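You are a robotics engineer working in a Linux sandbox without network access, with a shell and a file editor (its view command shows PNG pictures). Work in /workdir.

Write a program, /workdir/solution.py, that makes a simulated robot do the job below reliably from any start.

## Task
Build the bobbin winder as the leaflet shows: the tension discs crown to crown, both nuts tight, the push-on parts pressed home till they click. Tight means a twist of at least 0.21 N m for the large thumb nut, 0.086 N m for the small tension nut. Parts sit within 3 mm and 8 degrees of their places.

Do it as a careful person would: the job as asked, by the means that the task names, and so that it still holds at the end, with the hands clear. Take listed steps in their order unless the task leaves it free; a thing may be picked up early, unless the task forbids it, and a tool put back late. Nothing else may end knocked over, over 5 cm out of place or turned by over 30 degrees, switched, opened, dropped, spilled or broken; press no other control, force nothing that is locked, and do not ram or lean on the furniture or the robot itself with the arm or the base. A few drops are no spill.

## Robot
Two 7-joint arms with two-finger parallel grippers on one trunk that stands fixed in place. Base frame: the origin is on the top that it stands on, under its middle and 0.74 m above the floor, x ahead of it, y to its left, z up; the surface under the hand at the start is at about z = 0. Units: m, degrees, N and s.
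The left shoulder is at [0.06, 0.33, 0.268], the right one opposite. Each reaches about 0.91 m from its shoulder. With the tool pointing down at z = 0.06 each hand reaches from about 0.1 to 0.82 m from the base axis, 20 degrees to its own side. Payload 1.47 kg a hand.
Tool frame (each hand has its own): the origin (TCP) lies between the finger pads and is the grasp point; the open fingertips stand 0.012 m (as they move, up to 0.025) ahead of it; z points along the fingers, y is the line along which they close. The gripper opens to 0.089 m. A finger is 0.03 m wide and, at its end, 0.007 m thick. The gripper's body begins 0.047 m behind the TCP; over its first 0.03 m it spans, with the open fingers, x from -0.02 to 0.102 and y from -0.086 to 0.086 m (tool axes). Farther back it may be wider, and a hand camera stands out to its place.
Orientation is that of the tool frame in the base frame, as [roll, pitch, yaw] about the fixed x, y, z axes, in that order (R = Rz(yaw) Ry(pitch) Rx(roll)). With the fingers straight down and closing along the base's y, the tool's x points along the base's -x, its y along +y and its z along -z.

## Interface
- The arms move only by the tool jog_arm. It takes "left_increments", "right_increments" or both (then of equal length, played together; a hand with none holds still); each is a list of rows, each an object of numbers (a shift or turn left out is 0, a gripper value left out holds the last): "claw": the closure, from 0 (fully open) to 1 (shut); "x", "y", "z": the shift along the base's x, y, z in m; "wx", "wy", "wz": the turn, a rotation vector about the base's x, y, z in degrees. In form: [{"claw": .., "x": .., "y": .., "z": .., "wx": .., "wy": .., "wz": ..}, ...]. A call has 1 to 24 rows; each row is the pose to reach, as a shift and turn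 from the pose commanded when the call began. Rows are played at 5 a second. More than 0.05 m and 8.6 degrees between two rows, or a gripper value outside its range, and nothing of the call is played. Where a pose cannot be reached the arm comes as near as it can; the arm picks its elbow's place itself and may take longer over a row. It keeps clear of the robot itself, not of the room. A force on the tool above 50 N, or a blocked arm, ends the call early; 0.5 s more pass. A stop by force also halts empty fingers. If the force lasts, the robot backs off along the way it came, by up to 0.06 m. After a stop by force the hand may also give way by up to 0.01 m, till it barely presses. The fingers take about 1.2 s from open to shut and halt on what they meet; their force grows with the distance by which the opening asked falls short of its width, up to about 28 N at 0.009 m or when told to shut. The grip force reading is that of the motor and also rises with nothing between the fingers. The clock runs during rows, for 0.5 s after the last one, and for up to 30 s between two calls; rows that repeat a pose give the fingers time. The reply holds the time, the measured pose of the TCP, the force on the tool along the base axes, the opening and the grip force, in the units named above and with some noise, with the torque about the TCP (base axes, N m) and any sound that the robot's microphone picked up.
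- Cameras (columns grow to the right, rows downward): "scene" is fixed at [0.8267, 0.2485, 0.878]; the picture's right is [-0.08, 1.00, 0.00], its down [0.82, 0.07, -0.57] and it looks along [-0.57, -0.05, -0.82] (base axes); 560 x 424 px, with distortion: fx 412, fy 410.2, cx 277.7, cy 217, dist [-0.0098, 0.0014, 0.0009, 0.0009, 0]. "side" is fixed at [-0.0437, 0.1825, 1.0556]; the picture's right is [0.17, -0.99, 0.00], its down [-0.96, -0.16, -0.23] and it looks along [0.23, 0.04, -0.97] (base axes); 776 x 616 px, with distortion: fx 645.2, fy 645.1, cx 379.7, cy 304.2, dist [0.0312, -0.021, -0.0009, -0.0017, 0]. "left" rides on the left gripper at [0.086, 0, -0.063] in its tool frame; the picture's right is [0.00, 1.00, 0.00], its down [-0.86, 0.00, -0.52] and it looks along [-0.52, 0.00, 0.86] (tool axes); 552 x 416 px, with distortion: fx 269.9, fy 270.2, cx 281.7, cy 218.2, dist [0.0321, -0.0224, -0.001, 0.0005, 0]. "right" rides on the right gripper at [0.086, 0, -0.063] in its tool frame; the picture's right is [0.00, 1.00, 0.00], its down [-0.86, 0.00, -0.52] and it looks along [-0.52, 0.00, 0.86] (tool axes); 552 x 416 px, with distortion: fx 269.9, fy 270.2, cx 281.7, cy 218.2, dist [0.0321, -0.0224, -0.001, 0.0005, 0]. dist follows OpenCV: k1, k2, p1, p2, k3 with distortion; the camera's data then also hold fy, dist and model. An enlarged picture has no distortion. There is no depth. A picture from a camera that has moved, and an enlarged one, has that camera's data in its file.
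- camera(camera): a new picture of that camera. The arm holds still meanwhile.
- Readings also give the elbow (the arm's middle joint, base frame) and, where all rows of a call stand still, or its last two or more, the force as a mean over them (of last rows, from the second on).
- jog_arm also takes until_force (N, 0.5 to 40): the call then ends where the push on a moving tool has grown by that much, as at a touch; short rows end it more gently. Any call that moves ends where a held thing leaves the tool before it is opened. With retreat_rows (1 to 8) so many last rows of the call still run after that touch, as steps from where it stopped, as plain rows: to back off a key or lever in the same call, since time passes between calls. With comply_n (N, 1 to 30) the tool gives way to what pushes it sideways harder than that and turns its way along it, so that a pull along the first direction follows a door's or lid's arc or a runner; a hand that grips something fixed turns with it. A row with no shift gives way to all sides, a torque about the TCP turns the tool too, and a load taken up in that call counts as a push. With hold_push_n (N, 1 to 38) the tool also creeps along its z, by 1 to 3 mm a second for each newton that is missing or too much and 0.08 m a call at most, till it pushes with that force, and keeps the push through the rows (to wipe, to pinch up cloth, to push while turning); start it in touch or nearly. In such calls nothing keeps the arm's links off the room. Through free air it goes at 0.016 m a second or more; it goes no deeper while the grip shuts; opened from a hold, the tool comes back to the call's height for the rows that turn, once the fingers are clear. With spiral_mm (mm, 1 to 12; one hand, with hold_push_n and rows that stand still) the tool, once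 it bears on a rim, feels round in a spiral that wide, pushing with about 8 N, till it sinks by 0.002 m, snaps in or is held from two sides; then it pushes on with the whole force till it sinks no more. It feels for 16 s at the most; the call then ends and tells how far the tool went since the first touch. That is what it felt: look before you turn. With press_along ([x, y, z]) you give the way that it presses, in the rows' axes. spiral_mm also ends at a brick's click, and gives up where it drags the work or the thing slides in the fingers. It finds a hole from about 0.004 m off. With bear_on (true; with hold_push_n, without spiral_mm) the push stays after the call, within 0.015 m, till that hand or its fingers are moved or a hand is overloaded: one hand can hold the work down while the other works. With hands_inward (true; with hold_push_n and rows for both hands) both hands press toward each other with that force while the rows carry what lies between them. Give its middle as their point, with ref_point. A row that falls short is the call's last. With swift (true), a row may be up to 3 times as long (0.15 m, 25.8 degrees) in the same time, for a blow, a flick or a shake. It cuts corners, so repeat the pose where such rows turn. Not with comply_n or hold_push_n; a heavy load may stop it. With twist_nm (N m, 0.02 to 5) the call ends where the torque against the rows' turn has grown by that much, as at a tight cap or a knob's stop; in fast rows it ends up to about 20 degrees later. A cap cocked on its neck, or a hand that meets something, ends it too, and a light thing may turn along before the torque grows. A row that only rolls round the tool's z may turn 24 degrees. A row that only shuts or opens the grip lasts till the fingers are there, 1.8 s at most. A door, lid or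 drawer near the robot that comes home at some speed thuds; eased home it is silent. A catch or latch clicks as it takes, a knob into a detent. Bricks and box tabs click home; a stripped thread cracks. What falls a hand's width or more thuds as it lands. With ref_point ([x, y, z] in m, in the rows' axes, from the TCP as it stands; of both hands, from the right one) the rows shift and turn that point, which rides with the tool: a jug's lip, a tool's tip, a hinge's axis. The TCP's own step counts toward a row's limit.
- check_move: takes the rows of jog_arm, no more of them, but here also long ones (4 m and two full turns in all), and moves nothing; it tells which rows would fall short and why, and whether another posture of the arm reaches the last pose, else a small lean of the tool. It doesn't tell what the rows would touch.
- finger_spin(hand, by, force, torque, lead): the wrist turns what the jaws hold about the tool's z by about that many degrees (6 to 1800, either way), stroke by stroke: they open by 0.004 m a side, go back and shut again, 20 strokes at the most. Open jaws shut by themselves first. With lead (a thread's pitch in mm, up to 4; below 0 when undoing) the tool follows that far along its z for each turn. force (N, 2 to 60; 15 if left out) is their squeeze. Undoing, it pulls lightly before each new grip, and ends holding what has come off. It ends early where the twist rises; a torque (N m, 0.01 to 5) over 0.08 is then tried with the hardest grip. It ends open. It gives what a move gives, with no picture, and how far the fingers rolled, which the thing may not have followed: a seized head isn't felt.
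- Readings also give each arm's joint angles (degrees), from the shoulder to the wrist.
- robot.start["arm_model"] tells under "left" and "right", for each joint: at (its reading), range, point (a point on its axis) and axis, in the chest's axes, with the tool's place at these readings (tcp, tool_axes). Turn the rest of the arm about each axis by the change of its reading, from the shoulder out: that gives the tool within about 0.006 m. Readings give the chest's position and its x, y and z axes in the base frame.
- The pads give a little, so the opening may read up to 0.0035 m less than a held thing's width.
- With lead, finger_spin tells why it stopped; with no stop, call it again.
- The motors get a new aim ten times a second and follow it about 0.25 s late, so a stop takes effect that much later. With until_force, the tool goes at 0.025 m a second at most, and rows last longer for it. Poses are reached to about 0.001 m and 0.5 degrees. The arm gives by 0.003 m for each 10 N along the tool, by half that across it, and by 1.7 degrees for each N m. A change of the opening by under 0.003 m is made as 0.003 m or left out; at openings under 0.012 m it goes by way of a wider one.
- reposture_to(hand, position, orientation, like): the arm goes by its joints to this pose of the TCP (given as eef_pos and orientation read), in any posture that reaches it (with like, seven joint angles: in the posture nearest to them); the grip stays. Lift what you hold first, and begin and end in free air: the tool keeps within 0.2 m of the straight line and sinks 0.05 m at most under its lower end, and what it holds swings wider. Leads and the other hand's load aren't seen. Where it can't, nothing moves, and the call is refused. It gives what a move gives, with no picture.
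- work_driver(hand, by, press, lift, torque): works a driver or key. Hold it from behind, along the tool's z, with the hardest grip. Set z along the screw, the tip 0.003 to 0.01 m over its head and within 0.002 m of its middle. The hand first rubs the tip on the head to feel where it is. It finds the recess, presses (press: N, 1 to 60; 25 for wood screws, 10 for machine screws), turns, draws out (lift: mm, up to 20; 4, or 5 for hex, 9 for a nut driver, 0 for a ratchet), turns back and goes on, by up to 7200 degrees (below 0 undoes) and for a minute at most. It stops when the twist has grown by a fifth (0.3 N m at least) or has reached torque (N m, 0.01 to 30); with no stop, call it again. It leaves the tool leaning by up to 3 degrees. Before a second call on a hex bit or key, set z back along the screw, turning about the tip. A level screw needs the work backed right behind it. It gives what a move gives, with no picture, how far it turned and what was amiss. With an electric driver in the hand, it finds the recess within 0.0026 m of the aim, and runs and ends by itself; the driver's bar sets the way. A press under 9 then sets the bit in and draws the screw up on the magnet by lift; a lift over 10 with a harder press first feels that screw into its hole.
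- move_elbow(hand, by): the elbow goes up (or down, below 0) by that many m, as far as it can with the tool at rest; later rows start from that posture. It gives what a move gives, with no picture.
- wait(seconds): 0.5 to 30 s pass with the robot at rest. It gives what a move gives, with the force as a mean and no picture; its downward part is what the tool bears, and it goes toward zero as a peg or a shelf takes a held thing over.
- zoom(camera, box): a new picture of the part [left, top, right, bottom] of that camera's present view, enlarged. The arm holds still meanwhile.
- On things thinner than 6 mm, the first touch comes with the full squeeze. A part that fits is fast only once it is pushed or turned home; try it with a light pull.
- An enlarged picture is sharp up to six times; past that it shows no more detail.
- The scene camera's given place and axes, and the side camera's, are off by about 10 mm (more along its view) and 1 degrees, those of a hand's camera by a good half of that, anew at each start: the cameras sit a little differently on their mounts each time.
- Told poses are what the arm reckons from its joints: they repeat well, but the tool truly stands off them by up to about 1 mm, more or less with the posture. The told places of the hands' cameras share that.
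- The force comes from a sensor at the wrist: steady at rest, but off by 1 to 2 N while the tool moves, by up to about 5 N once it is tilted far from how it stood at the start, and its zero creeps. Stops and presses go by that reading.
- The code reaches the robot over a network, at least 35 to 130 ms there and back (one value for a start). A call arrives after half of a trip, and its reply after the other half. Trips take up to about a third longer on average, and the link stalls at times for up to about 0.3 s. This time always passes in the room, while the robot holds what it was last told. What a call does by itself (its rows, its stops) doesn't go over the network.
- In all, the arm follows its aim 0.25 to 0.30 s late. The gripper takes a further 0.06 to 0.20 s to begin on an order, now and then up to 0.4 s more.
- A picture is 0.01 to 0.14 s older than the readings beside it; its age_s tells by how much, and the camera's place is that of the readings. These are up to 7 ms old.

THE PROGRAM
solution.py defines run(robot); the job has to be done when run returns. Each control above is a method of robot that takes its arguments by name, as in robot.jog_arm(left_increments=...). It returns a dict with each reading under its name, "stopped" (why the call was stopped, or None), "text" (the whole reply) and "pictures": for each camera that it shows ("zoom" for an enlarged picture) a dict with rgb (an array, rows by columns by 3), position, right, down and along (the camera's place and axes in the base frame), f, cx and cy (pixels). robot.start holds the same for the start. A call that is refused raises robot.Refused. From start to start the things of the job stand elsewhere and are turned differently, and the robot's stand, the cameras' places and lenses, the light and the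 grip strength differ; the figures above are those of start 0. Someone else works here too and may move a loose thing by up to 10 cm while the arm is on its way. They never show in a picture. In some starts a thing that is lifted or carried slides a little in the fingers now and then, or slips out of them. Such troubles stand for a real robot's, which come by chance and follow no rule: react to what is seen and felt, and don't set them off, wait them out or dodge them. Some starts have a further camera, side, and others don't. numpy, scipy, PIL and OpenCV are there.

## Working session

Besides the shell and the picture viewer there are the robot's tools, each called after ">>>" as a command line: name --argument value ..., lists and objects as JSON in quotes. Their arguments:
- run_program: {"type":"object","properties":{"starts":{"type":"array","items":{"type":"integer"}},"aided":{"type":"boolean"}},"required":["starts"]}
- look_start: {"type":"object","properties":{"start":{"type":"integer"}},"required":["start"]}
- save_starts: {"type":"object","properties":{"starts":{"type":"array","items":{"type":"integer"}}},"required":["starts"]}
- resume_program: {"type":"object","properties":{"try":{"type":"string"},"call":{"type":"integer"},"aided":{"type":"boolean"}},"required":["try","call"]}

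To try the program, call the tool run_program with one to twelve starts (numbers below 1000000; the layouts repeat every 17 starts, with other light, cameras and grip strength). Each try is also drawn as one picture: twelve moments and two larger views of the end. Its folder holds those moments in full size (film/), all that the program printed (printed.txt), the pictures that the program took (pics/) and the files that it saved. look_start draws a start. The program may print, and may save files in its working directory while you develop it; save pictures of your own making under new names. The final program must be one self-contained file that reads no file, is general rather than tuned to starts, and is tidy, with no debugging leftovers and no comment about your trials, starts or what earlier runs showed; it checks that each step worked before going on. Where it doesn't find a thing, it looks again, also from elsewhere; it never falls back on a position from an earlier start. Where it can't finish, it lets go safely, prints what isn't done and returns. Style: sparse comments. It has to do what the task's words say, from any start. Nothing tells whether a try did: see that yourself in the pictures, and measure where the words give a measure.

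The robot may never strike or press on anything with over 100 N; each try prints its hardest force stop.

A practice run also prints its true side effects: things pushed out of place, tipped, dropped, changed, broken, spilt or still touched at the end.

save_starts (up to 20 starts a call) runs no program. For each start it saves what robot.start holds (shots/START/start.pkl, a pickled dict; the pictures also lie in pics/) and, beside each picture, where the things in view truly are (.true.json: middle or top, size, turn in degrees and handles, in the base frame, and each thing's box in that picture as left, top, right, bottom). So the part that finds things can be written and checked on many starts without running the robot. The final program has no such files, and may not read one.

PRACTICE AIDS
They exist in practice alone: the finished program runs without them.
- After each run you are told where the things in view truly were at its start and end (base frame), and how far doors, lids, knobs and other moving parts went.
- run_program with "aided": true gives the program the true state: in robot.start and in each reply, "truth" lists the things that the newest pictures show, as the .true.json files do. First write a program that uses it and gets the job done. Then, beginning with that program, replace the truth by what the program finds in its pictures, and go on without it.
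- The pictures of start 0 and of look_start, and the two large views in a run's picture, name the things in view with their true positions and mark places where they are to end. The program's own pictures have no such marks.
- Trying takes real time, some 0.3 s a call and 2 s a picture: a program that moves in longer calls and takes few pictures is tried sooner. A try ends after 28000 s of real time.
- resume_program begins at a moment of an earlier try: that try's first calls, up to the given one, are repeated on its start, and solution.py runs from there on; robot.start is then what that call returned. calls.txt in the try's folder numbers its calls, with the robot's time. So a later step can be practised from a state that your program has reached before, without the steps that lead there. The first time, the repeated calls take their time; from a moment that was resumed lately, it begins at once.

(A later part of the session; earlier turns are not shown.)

```bash
cd /workdir && ls -la . src dev && wc -l src/*.py && cat build.sh
```

```text
.:
total 148
drwxr-xr-x  9 agent agent  4096 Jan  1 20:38 .
drwxr-xr-x 22 root  root   4096 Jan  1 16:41 ..
-rwxr-xr-x  1 agent agent   170 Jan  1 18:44 build.sh
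drwxr-xr-x  3 agent agent  4096 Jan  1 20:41 dev
-rw-r--r--  1 agent agent  2414 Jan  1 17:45 kin0.py
-rw-r--r--  1 agent agent  2007 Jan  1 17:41 lib0.py
drwxr-xr-x  2 agent agent  4096 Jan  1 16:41 pics
drwxr-xr-x 32 agent agent  4096 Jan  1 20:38 runs
-rw-r--r--  1 agent agent   632 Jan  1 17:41 sheet.py
drwxr-xr-x 19 agent agent  4096 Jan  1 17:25 shots
-rw-r--r--  1 agent agent 88891 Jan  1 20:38 solution.py
drwxr-xr-x  2 agent agent  4096 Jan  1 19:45 src
drwxr-xr-x  3 agent agent  4096 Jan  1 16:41 start0
drwxr-xr-x  2 agent agent  4096 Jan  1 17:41 v

dev:
total 292
drwxr-xr-x 3 agent agent  4096 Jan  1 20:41 .
drwxr-xr-x 9 agent agent  4096 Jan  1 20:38 ..
-rw-r--r-- 1 agent agent  1424 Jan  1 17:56 armfit.py
-rw-r--r-- 1 agent agent  1823 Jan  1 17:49 ba.py
-rw-r--r-- 1 agent agent   340 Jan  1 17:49 ba0.pkl
-rw-r--r-- 1 agent agent  1007 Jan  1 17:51 ba2.pkl
-rw-r--r-- 1 agent agent  1866 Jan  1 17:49 ba2.py
drwxr-xr-x 2 agent agent  4096 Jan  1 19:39 data
-rw-r--r-- 1 agent agent  1029 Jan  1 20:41 fitk.py
-rw-r--r-- 1 agent agent   902 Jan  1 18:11 load.py
-rw-r--r-- 1 agent agent  2001 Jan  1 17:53 mast.py
-rw-r--r-- 1 agent agent  5008 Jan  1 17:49 meas.py
-rw-r--r-- 1 agent agent   371 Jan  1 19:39 mkdata.py
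-rw-r--r-- 1 agent agent  4017 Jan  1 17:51 parts_meas.py
-rw-r--r-- 1 agent agent  2876 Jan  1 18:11 plates.pkl
-rw-r--r-- 1 agent agent 63853 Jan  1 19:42 rec0.pkl
-rw-r--r-- 1 agent agent 53894 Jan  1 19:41 rec1.pkl
-rw-r--r-- 1 agent agent  1298 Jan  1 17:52 rect.py
-rw-r--r-- 1 agent agent   951 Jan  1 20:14 resume0.py
-rw-r--r-- 1 agent agent  1544 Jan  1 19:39 rv.py
-rwxr-xr-x 1 agent agent   305 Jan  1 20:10 sec.sh
-rw-r--r-- 1 agent agent   311 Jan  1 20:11 show.py
-rw-r--r-- 1 agent agent   705 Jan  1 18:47 show_scan.py
-rw-r--r-- 1 agent agent   961 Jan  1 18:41 t_arm.py
-rw-r--r-- 1 agent agent   617 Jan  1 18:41 t_arm2.py
-rw-r--r-- 1 agent agent  1162 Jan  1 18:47 t_cal.py
-rw-r--r-- 1 agent agent   884 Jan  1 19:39 t_crops.py
-rw-r--r-- 1 agent agent   835 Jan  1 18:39 t_lay.py
-rw-r--r-- 1 agent agent  1168 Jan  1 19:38 t_park.py
-rw-r--r-- 1 agent agent  1809 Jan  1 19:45 t_plan.py
-rw-r--r-- 1 agent agent  1213 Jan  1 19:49 t_plan2.py
-rw-r--r-- 1 agent agent   434 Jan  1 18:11 t_plate.py
-rw-r--r-- 1 agent agent   911 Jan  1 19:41 t_rec.py
-rw-r--r-- 1 agent agent   917 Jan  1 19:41 t_rec2.py
-rw-r--r-- 1 agent agent   867 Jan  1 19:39 t_seeds.py
-rw-r--r-- 1 agent agent  1583 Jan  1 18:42 t_slab.py
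-rw-r--r-- 1 agent agent  1485 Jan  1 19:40 t_tint.py
-rw-r--r-- 1 agent agent  2936 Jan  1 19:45 trace.py
-rw-r--r-- 1 agent agent  1498 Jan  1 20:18 x_e1.py
-rw-r--r-- 1 agent agent   904 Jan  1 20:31 x_e2.py
-rw-r--r-- 1 agent agent  1248 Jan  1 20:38 x_e3.py
-rw-r--r-- 1 agent agent   601 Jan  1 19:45 x_job.py
-rw-r--r-- 1 agent agent  1868 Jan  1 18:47 x_pose.py
-rw-r--r-- 1 agent agent  1396 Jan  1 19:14 x_survey.py

src:
total 100
drwxr-xr-x 2 agent agent  4096 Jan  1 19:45 .
drwxr-xr-x 9 agent agent  4096 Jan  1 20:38 ..
-rw-r--r-- 1 agent agent  1581 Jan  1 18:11 00_head.py
-rw-r--r-- 1 agent agent 17623 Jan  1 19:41 10_vision.py
-rw-r--r-- 1 agent agent 20424 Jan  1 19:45 20_arm.py
-rw-r--r-- 1 agent agent  6792 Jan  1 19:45 30_kit.py
-rw-r--r-- 1 agent agent 10963 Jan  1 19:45 40_find.py
-rw-r--r-- 1 agent agent 10812 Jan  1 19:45 45_parts.py
-rw-r--r-- 1 agent agent 15561 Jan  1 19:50 50_job.py
   70 src/00_head.py
  321 src/10_vision.py
  375 src/20_arm.py
  121 src/30_kit.py
  195 src/40_find.py
  206 src/45_parts.py
  281 src/50_job.py
 1569 total
#!/bin/bash
# build.sh [extra dev files...]
cd /workdir; cat src/[0-9]*.py "$@" > solution.py; python3 -m py_compile solution.py && wc -l solution.py; rm -rf __pycache__
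```

```bash
cd /workdir && cat src/00_head.py src/10_vision.py
```

```text
"""Builds the hand bobbin winder. Lengths are in mm, angles in degrees, poses are 4x4 frames."""
from collections import namedtuple

import cv2
import numpy as np
from scipy.optimize import linear_sum_assignment
from scipy.spatial.transform import Rotation

X, Y, Z = np.eye(3)


class Trouble(Exception):
    """A step did not work out."""


class Dropped(Trouble):
    """The part is no longer between the fingers."""


def frame(at=(0, 0, 0), turn=(0, 0, 0)):
    pose = np.eye(4)
    pose[:3, :3] = Rotation.from_rotvec(np.array(turn, float), degrees=True).as_matrix()
    pose[:3, 3] = at
    return pose


def moved(pose, shift):
    return frame(shift) @ pose


def apply(pose, points):
    return np.asarray(points, float) @ pose[:3, :3].T + pose[:3, 3]


def inverse(pose):
    return np.linalg.inv(pose)


def place_of(pose):
    return pose[..., :3, 3]


def axis_of(pose):
    return pose[..., :3, 2]


def norm(vectors):
    return np.linalg.norm(vectors, axis=-1)


def unit(vectors):
    return vectors / (norm(vectors)[..., None] + 1e-12)


def turn_between(start, end):
    return Rotation.from_matrix(end[:3, :3] @ start[:3, :3].T).as_rotvec(degrees=True)


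def angle_between(a, b):
    return np.degrees(np.arctan2(norm(np.cross(a, b)), np.dot(a, b)))


def heading(vector):
    return np.degrees(np.arctan2(vector[1], vector[0]))


def pointing(at, axis):
    """The frame at a place whose z is brought onto an axis by the shortest turn."""
    pivot = np.cross(Z, axis)
    return frame(at, (unit(pivot) if norm(pivot) > 1e-9 else X) * angle_between(Z, axis))


# ---------------------------------------------------------------- seeing

CAMERA_AT = np.array([86.0, 0, -63])
CAMERA = frame(CAMERA_AT, -31.15 * Y) @ frame(turn=90 * Z)
FINGER_HALF_WIDTH = 15


def tip_reach(width):
    """How far the fingertips stand ahead of the TCP at this opening."""
    return np.sqrt(55 ** 2 - (width / 2 - 9) ** 2) - 29.7


class Solid:
    """A body of revolution, given by its outline in (radius, height), counterclockwise."""
    GRAIN = 0.1

    def __init__(self, outline):
        self.outline = np.array(outline, float)
        self.radius, self.height = self.outline.max(0)
        self.sides = np.roll(self.outline, -1, 0) - self.outline
        self.normals = unit(self.sides[:, ::-1] * [1, -1])
        mask = np.zeros((int(self.height / self.GRAIN) + 9, int(self.radius / self.GRAIN) + 5), np.uint8)
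        cv2.fillPoly(mask, [np.round(self.outline / self.GRAIN + [0, 4]).astype(np.int32)], 1)
        self.mask = cv2.erode(mask, np.ones((3, 3), np.uint8)) > 0
        self.middle = (np.average(rows, weights=columns) - 4) * self.GRAIN * Z
        self.traced, self.stances = {}, self.find_stances()

    def find_stances(self):
        """The poses in which the body rests on a level, with its middle over the origin."""
        hull = cv2.convexHull(np.vstack([self.outline, self.outline * [-1, 1]]).astype(np.float32))[:, 0]
        found = []
        for a, b in zip(hull - self.middle[::2], np.roll(hull, -1, 0) - self.middle[::2]):
            along = unit(b - a)
            down = a - along * (a @ along)
            if down[0] > -1e-3 and -(a @ along) > 1 < b @ along and norm(b - a) > 0.3 * norm(down):
                tilt = np.degrees(np.arctan2(abs(down[0]), -down[1]))
                found.append(frame(norm(down) * Z, tilt * Y) @ frame(-self.middle))
        return sorted(found, key=lambda pose: -pose[2, 2])

    def edges(self, eye):
        """Points, tangents and lengths of the rims and silhouettes that face an eye."""
        sight = eye - self.middle
        key = (int(angle_between(sight, Z) / 1.5), round(8 * np.log(norm(sight))))
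        if key not in self.traced:
            slope = np.radians(1.5 * key[0] + 0.75)
            self.traced[key] = self.trace(self.middle + np.exp(key[1] / 8) * (np.sin(slope) * X + np.cos(slope) * Z))
        points, tangents, weights = self.traced[key]
        toward = unit(sight * [1, 1, 0] + 1e-6 * X)
        axes = np.array([toward, [-toward[1], toward[0], 0], Z])
        return points @ axes, tangents @ axes, weights

    def trace(self, eye):
        found = []
        for i, (r, z) in enumerate(self.outline):
            before, after, side = self.normals[i - 1], self.normals[i], self.sides[i]
            if r > 0.1:
                count = int(np.clip(4 * r, 24, 96))
                angles = np.arange(count) * 2 * np.pi / count
                out = np.c_[np.cos(angles), np.sin(angles), 0 * angles]
                rim = r * out + z * Z
                front = [((eye - rim) * (n[0] * out + n[1] * Z)).sum(1) > 0 for n in (before, after)]
                crease = 0.4 * (before @ after < 0.85)
                weight = (front[0] != front[1]) + crease * (front[0] & front[1])
                found.append((rim, np.cross(Z, out), weight * 2 * np.pi * r / count))
            cosine = (after[0] * r + after[1] * (z - eye[2])) / (after[0] * np.hypot(*eye[:2]) + 1e-9)
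            if abs(cosine) < 1 and r + side[0] / 2 > 0.1:
                count = int(norm(side) / 1.5) + 1
                line = self.outline[i] + (np.arange(count)[:, None] + 0.5) / count * side
                for angle in np.arctan2(eye[1], eye[0]) + np.arccos(cosine) * np.array([-1, 1]):
                    plane = np.array([[np.cos(angle), np.sin(angle), 0], Z])
                    found.append((line @ plane, np.tile(unit(side) @ plane, (count, 1)),
                                  np.full(count, norm(side) / count)))
        points, tangents, weights = (np.concatenate(part) for part in zip(*found))
        keep = np.flatnonzero(weights > 0)
        keep = keep[~self.blocks(points[keep], eye)]
        return points[keep], tangents[keep], weights[keep]

    def blocks(self, points, eye):
        """Whether the body lies between each point and the eye."""
        rays = unit(eye - points)
        nearest = ((self.height / 2 * Z - points) * rays).sum(1)
        span = np.hypot(self.radius, self.height / 2)
        first = np.maximum(nearest - span, 0.4)
        steps = first[:, None] + np.maximum(nearest + span - first, 0)[:, None] * np.linspace(0, 1, 80)
        x, y, z = (points.T[..., None] + rays.T[..., None] * steps) / self.GRAIN
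        rows = np.clip(z + 4.5, 0, self.mask.shape[0] - 1).astype(int)
        columns = np.minimum(np.sqrt(x * x + y * y) + 0.5, self.mask.shape[1] - 1).astype(int)
        return self.mask[rows, columns].any(1)


class Slab:
    """A flat board, with its origin in the middle of its top."""
    radius = 0

    def __init__(self, length, width, height):
        self.half, self.height = np.array([length, width, 0]) / 2, height

    def edges(self, eye):
        found = []
        for out, along in ((X, Y), (-X, Y), (Y, X), (-Y, X)):
            line = out * self.half + np.linspace(-0.92, 0.92, 40)[:, None] * along * self.half
            facing, length = (eye - line[0]) @ out > 0, along @ self.half / 40
            found.append((line, np.tile(along, (40, 1)), np.full(40, length * (0.3 if facing else 1))))
            if facing:
                found.append((line - self.height * Z, np.tile(along, (40, 1)), np.full(40, length / 2)))
        return [np.concatenate(part) for part in zip(*found)]

    def blocks(self, points, eye):
        return np.zeros(len(points), bool)


class View:
    """A pinhole picture; of a hand camera also with the tool's pose and opening."""

    def __init__(self, picture, mount=np.eye(4), tool=None, width=None):
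        self.rgb = np.asarray(picture['rgb'], np.float32)
        self.smooth = cv2.GaussianBlur(self.rgb, (0, 0), 0.9)
        self.f, self.centre = picture['f'], np.array([picture['cx'], picture['cy']])
        self.size = np.array(self.rgb.shape[1::-1])
        self.told = frame(1000 * np.asarray(picture['position']))
        axes = np.c_[picture['right'], picture['down'], picture['along']]
        self.told[:3, :3] = Rotation.from_matrix(axes).as_matrix()
        self.tool, self.width, self.maps = tool, width, None
        if tool is not None:
            self.tool = frame(place_of(tool))
            self.tool[:3, :3] = self.told[:3, :3] @ CAMERA[:3, :3].T
            self.told = self.tool @ CAMERA
        self.set_mount(mount)

    def set_mount(self, mount):
        self.pose = self.told @ mount
        self.eye, self.back = place_of(self.pose), inverse(self.pose)

    def pixels(self, local):
        return local[..., :2] / np.maximum(local[..., 2:], 1) * self.f + self.centre

    def project(self, points):
        return self.pixels(apply(self.back, points))

    def on_level(self, pixel, z):
        ray = self.pose[:3, :3] @ np.r_[(pixel - self.centre) / self.f, 1]
        return self.eye + ray * (z - self.eye[2]) / min(ray[2], -1e-3)

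    def scale_at(self, point):
        return self.f / apply(self.back, point)[2]

    def shows(self, points, margin=0):
        """Whether the points lie in the picture and not behind the camera's own fingers."""
        pixels = self.project(points)
        shown = ((pixels > 3 - margin) & (pixels < self.size - 4 + margin)).all(-1)
        if self.tool is not None:
            rays = apply(inverse(self.tool), points) - CAMERA_AT
            for x in np.linspace(-1, 1, 3) * FINGER_HALF_WIDTH:
                share = (x - CAMERA_AT[0]) / np.minimum(rays[..., 0], -1e-6)
                at = CAMERA_AT + share[..., None] * rays
                shown &= ~((share < 1) & (abs(at[..., 1]) > self.width / 2 + 1.5)
                           & (abs(at[..., 1]) < self.width / 2 + 14 + np.maximum(-at[..., 2], 0))
                           & (at[..., 2] < tip_reach(self.width) + 1))
        return shown

    def sample(self, pixels):
        grid = pixels.reshape(len(pixels), -1, 2).astype(np.float32)
        colours = cv2.remap(self.smooth, grid[..., 0], grid[..., 1], cv2.INTER_CUBIC, borderMode=cv2.BORDER_REPLICATE)
        return np.maximum(colours, 0).reshape(*pixels.shape[:-1], 3)

    def edge_offsets(self, pixels, normals, reach):
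        """Along each normal, the offset of the likeliest edge and how clear that edge is."""
        steps = np.arange(-reach - 1, reach + 1.01, 0.5)
        along = normals[:, ::-1] * [-1, 1]
        grid = (pixels[:, None, None] + steps[:, None, None] * normals[:, None, None]
                + np.array([-1.5, 0, 1.5])[:, None] * along[:, None, None])
        colours = self.sample(grid).mean(2)
        slope = norm(colours[:, 2:] - colours[:, :-2]) / (colours.mean((1, 2))[:, None] + 20)
        peak = (slope[:, 1:-1] >= slope[:, 2:]) & (slope[:, 1:-1] > slope[:, :-2])
        steps = steps[2:-2]
        best = (np.sqrt(slope[:, 1:-1]) * peak * np.exp(-0.5 * (steps / (0.6 * reach)) ** 2)).argmax(1)
        rows = np.arange(len(pixels))
        a, b, c = (slope[rows, best + k] for k in range(3))
        offsets = steps[best] + 0.5 * np.clip(0.5 * (a - c) / np.minimum(a - 2 * b + c, -1e-9), -1, 1)
        return offsets, np.clip((b - 0.03) / 0.06, 0, 1) * peak[rows, best]

    def outline(self, solid, pose, others=(), margin=0):
        """The visible edges of a body: its own points, their pixels, normals and lengths."""
        points, tangents, weights = solid.edges(apply(inverse(pose), self.eye))
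        world = apply(pose, points)
        keep = self.shows(world, margin)
        for other, other_pose in others:
            back = inverse(other_pose)
            keep[keep] = ~other.blocks(apply(back, world[keep]), apply(back, self.eye))
        pixels = self.project(world[keep])
        along = unit(self.project(apply(pose, points + 0.1 * tangents)[keep]) - pixels)
        return points[keep], pixels, along[:, ::-1] * [-1, 1], weights[keep]

    def support(self, solid, pose, others=(), slack=0.25):
        """The share of a body's outline that lies on edges, and the outline's length."""
        _, pixels, normals, weights = self.outline(solid, pose, others)
        if len(pixels) < 8:
            return 0.0, 0.0
        reach = max(1.2, slack * self.scale_at(place_of(pose)))
        offsets, clear = self.edge_offsets(pixels, normals, np.ceil(2 * reach))
        return float((weights * clear) @ (abs(offsets) < reach) / weights.sum()), float(weights.sum())

    def edge_maps(self):
        """For eight directions, how clearly each pixel of a coarse copy lies on an edge."""
        if self.maps is None:
            shrink = min(1, 2.2 / self.scale_at(self.on_level(self.size / 2, 10)))
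            small = cv2.GaussianBlur(cv2.resize(self.rgb, None, None, shrink, shrink, cv2.INTER_AREA), (0, 0), 0.7)
            dx, dy = (cv2.Sobel(np.log(small + 20), -1, *order, scale=1 / 8) for order in ((1, 0), (0, 1)))
            xx, xy, yy = (dx * dx).sum(2), (dx * dy).sum(2), (dy * dy).sum(2)
            floor, maps = 0.012 + 2 * np.median(np.sqrt(xx + yy)), []
            for angle in np.arange(8) * np.pi / 4:
                along = (xx - yy) * np.cos(angle) + 2 * xy * np.sin(angle)
                energy = np.maximum(along - 0.4 * (xx + yy), 0).astype(np.float32)
                maps.append(np.pad(cv2.GaussianBlur(energy / (energy + floor ** 2), (0, 0), 0.8) - 0.3, 120))
            self.maps = shrink, np.array(maps, np.float32)
        return self.maps

    def slide(self, solid, pose, reach, others=()):
        """Slides a body on its level to where most of its outline lies on edges; returns that length and the pose."""
        shrink, maps = self.edge_maps()
        middle = apply(pose, solid.middle)
        span = int(min(reach * self.scale_at(middle) * shrink, 59))
        _, pixels, normals, weights = self.outline(solid, pose, others, margin=span / shrink)
        if len(pixels) < 8:
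            return -np.inf, pose
        directions = np.round(np.arctan2(normals[:, 1], normals[:, 0]) * 8 / np.pi).astype(int) % 8
        columns, rows = np.round((pixels.T + 0.5) * shrink - 0.5).astype(int) + 120 - span
        windows = np.lib.stride_tricks.sliding_window_view(maps, (2 * span + 1,) * 2, (1, 2))
        scores = np.einsum('n,nij->ij', weights.astype(np.float32), windows[directions, rows, columns])
        row, column = np.unravel_index(scores.argmax(), scores.shape)
        shift = (np.array([column, row]) - span) / shrink
        return float(scores.max()), moved(pose, self.on_level(self.project(middle) + shift, middle[2]) - middle)

    def colours_in(self, solid, pose):
        """A sample of the pixels inside a body's outline."""
        mask = np.zeros(self.rgb.shape[:2], np.uint8)
        cv2.fillConvexPoly(mask, cv2.convexHull(self.outline(solid, pose, margin=300)[1].astype(np.int32)), 1)
        return self.smooth[mask > 0][::7]

    def from_above(self, base, us, vs, z=0, hidden=None):
        """The picture laid onto a level, on a grid of a frame, and where the picture shows that level."""
        grid = apply(base, np.dstack([*np.meshgrid(us, vs), np.zeros((len(vs), len(us)))]))
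        grid[..., 2] = z
        return self.sample(self.project(grid)), self.shows(grid) & (True if hidden is None else ~hidden(grid))


def fit(bodies, start, sigma, reaches, others=()):
    """Moves the parameters x till the outlines of bodies(x) = [(view, solid, pose), ...] lie on edges."""
    start, x = np.array(start, float), np.array(start, float)
    prior = np.diag(1 / np.array(sigma, float) ** 2)
    for reach in reaches:
        matches, listed = [], bodies(x)
        for index, (view, solid, pose) in enumerate(listed):
            near = [(s, p) for v, s, p in listed if v is view and p is not pose] + list(others)
            near = [(s, p) for s, p in near if norm(place_of(p - pose)[:2]) < s.radius + solid.radius + s.height]
            points, pixels, normals, weights = view.outline(solid, pose, near)
            if len(points):
                scale = view.scale_at(place_of(pose))
                span = max(2.5, np.ceil(reach * scale))
                offsets, clear = view.edge_offsets(pixels, normals, span)
                matches.append((index, points, normals, pixels + normals * offsets[:, None],
                                weights * clear, np.full(len(points), span)))
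        if not matches:
            break

        def misses(values):
            now = bodies(values)
            return np.concatenate([((now[i][0].project(apply(now[i][2], points)) - goal) * normals).sum(1)
                                   for i, points, normals, goal, _, _ in matches])

        weights, spans = (np.concatenate([match[k] for match in matches]) for k in (4, 5))
        miss = misses(x)
        slopes = np.array([(misses(x + 1e-3 * e) - miss) / 1e-3 for e in np.eye(len(x))]).T
        step = np.zeros(len(x))
        for _ in range(8):
            trust = 2 * weights / spans ** 2 / (1 + ((miss + slopes @ step) / (0.35 * spans)) ** 2) ** 2
            step = -np.linalg.solve(slopes.T @ (slopes * trust[:, None]) + prior,
                                    slopes.T @ (trust * miss) + prior @ (x - start))
        x = x + step
    return x


def find_dark_slab(view, slab, z, hidden=None):
    """The contrast and pose of the best rectangle of this size that is darker than what lies round it."""
    middle, half = view.on_level(view.size / 2, z), 200
    grain = np.clip(1.5 / view.scale_at(middle), 1.5, 3.5)
    steps = np.arange(-half, half + 1) * grain
    image, shown = view.from_above(frame(middle), steps, steps, z, hidden)
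    light = np.where(shown, np.log(image[..., :2].mean(2) + 8), np.nan).astype(np.float32)
    a, b = np.round(slab.half[:2] / grain).astype(int)
    best = (-1, None)
    for yaw in np.arange(0, 180, 2.0):
        warp = cv2.getRotationMatrix2D((half, half), yaw, 1)
        turned = cv2.warpAffine(light, warp, light.shape, borderValue=np.nan)
        score = 0
        for axis, offset, length in ((1, a, (1, 2 * b)), (0, b, (2 * a, 1))):
            for side in (-1, 1):
                rise = np.roll(turned, -side * (offset + 4), axis) - np.roll(turned, -side * (offset - 2), axis)
                score = score + cv2.blur(np.nan_to_num(np.clip(rise, -0.2, 0.5)), length) * max(length)
        score = cv2.GaussianBlur(score / (2 * (a + b)), (0, 0), 1.5)
        row, column = np.unravel_index(score.argmax(), score.shape)
        if score[row, column] > best[0]:
            best = (float(score[row, column]), frame(middle, yaw * Z) @ frame((steps[column], steps[row], 0)))
    return best


def round_spots(view, size):
    """Pixels where edges of all directions gather within about size pixels; the strongest first."""
    light = np.log(view.smooth + 25)
    dx, dy = (cv2.Sobel(light, -1, *order, scale=1 / 8) for order in ((1, 0), (0, 1)))
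    strength = np.sqrt((dx * dx + dy * dy).sum(2))
    floor = 2.5 * np.median(strength)
    gain = np.clip((strength - floor) / (floor + 0.02), 0, 1) / (strength ** 2 + 1e-9)
    xx, xy, yy = (cv2.GaussianBlur((a * b).sum(2) * gain, (0, 0), size) for a, b in ((dx, dx), (dx, dy), (dy, dy)))
    least = (xx + yy) / 2 - np.hypot((xx - yy) / 2, xy)
    window = np.ones((int(2.5 * size) | 1,) * 2, np.uint8)
    rows, columns = np.nonzero((least == cv2.dilate(least, window)) & (least > 0.015))
    return np.c_[columns, rows][np.argsort(-least[rows, columns])]
```

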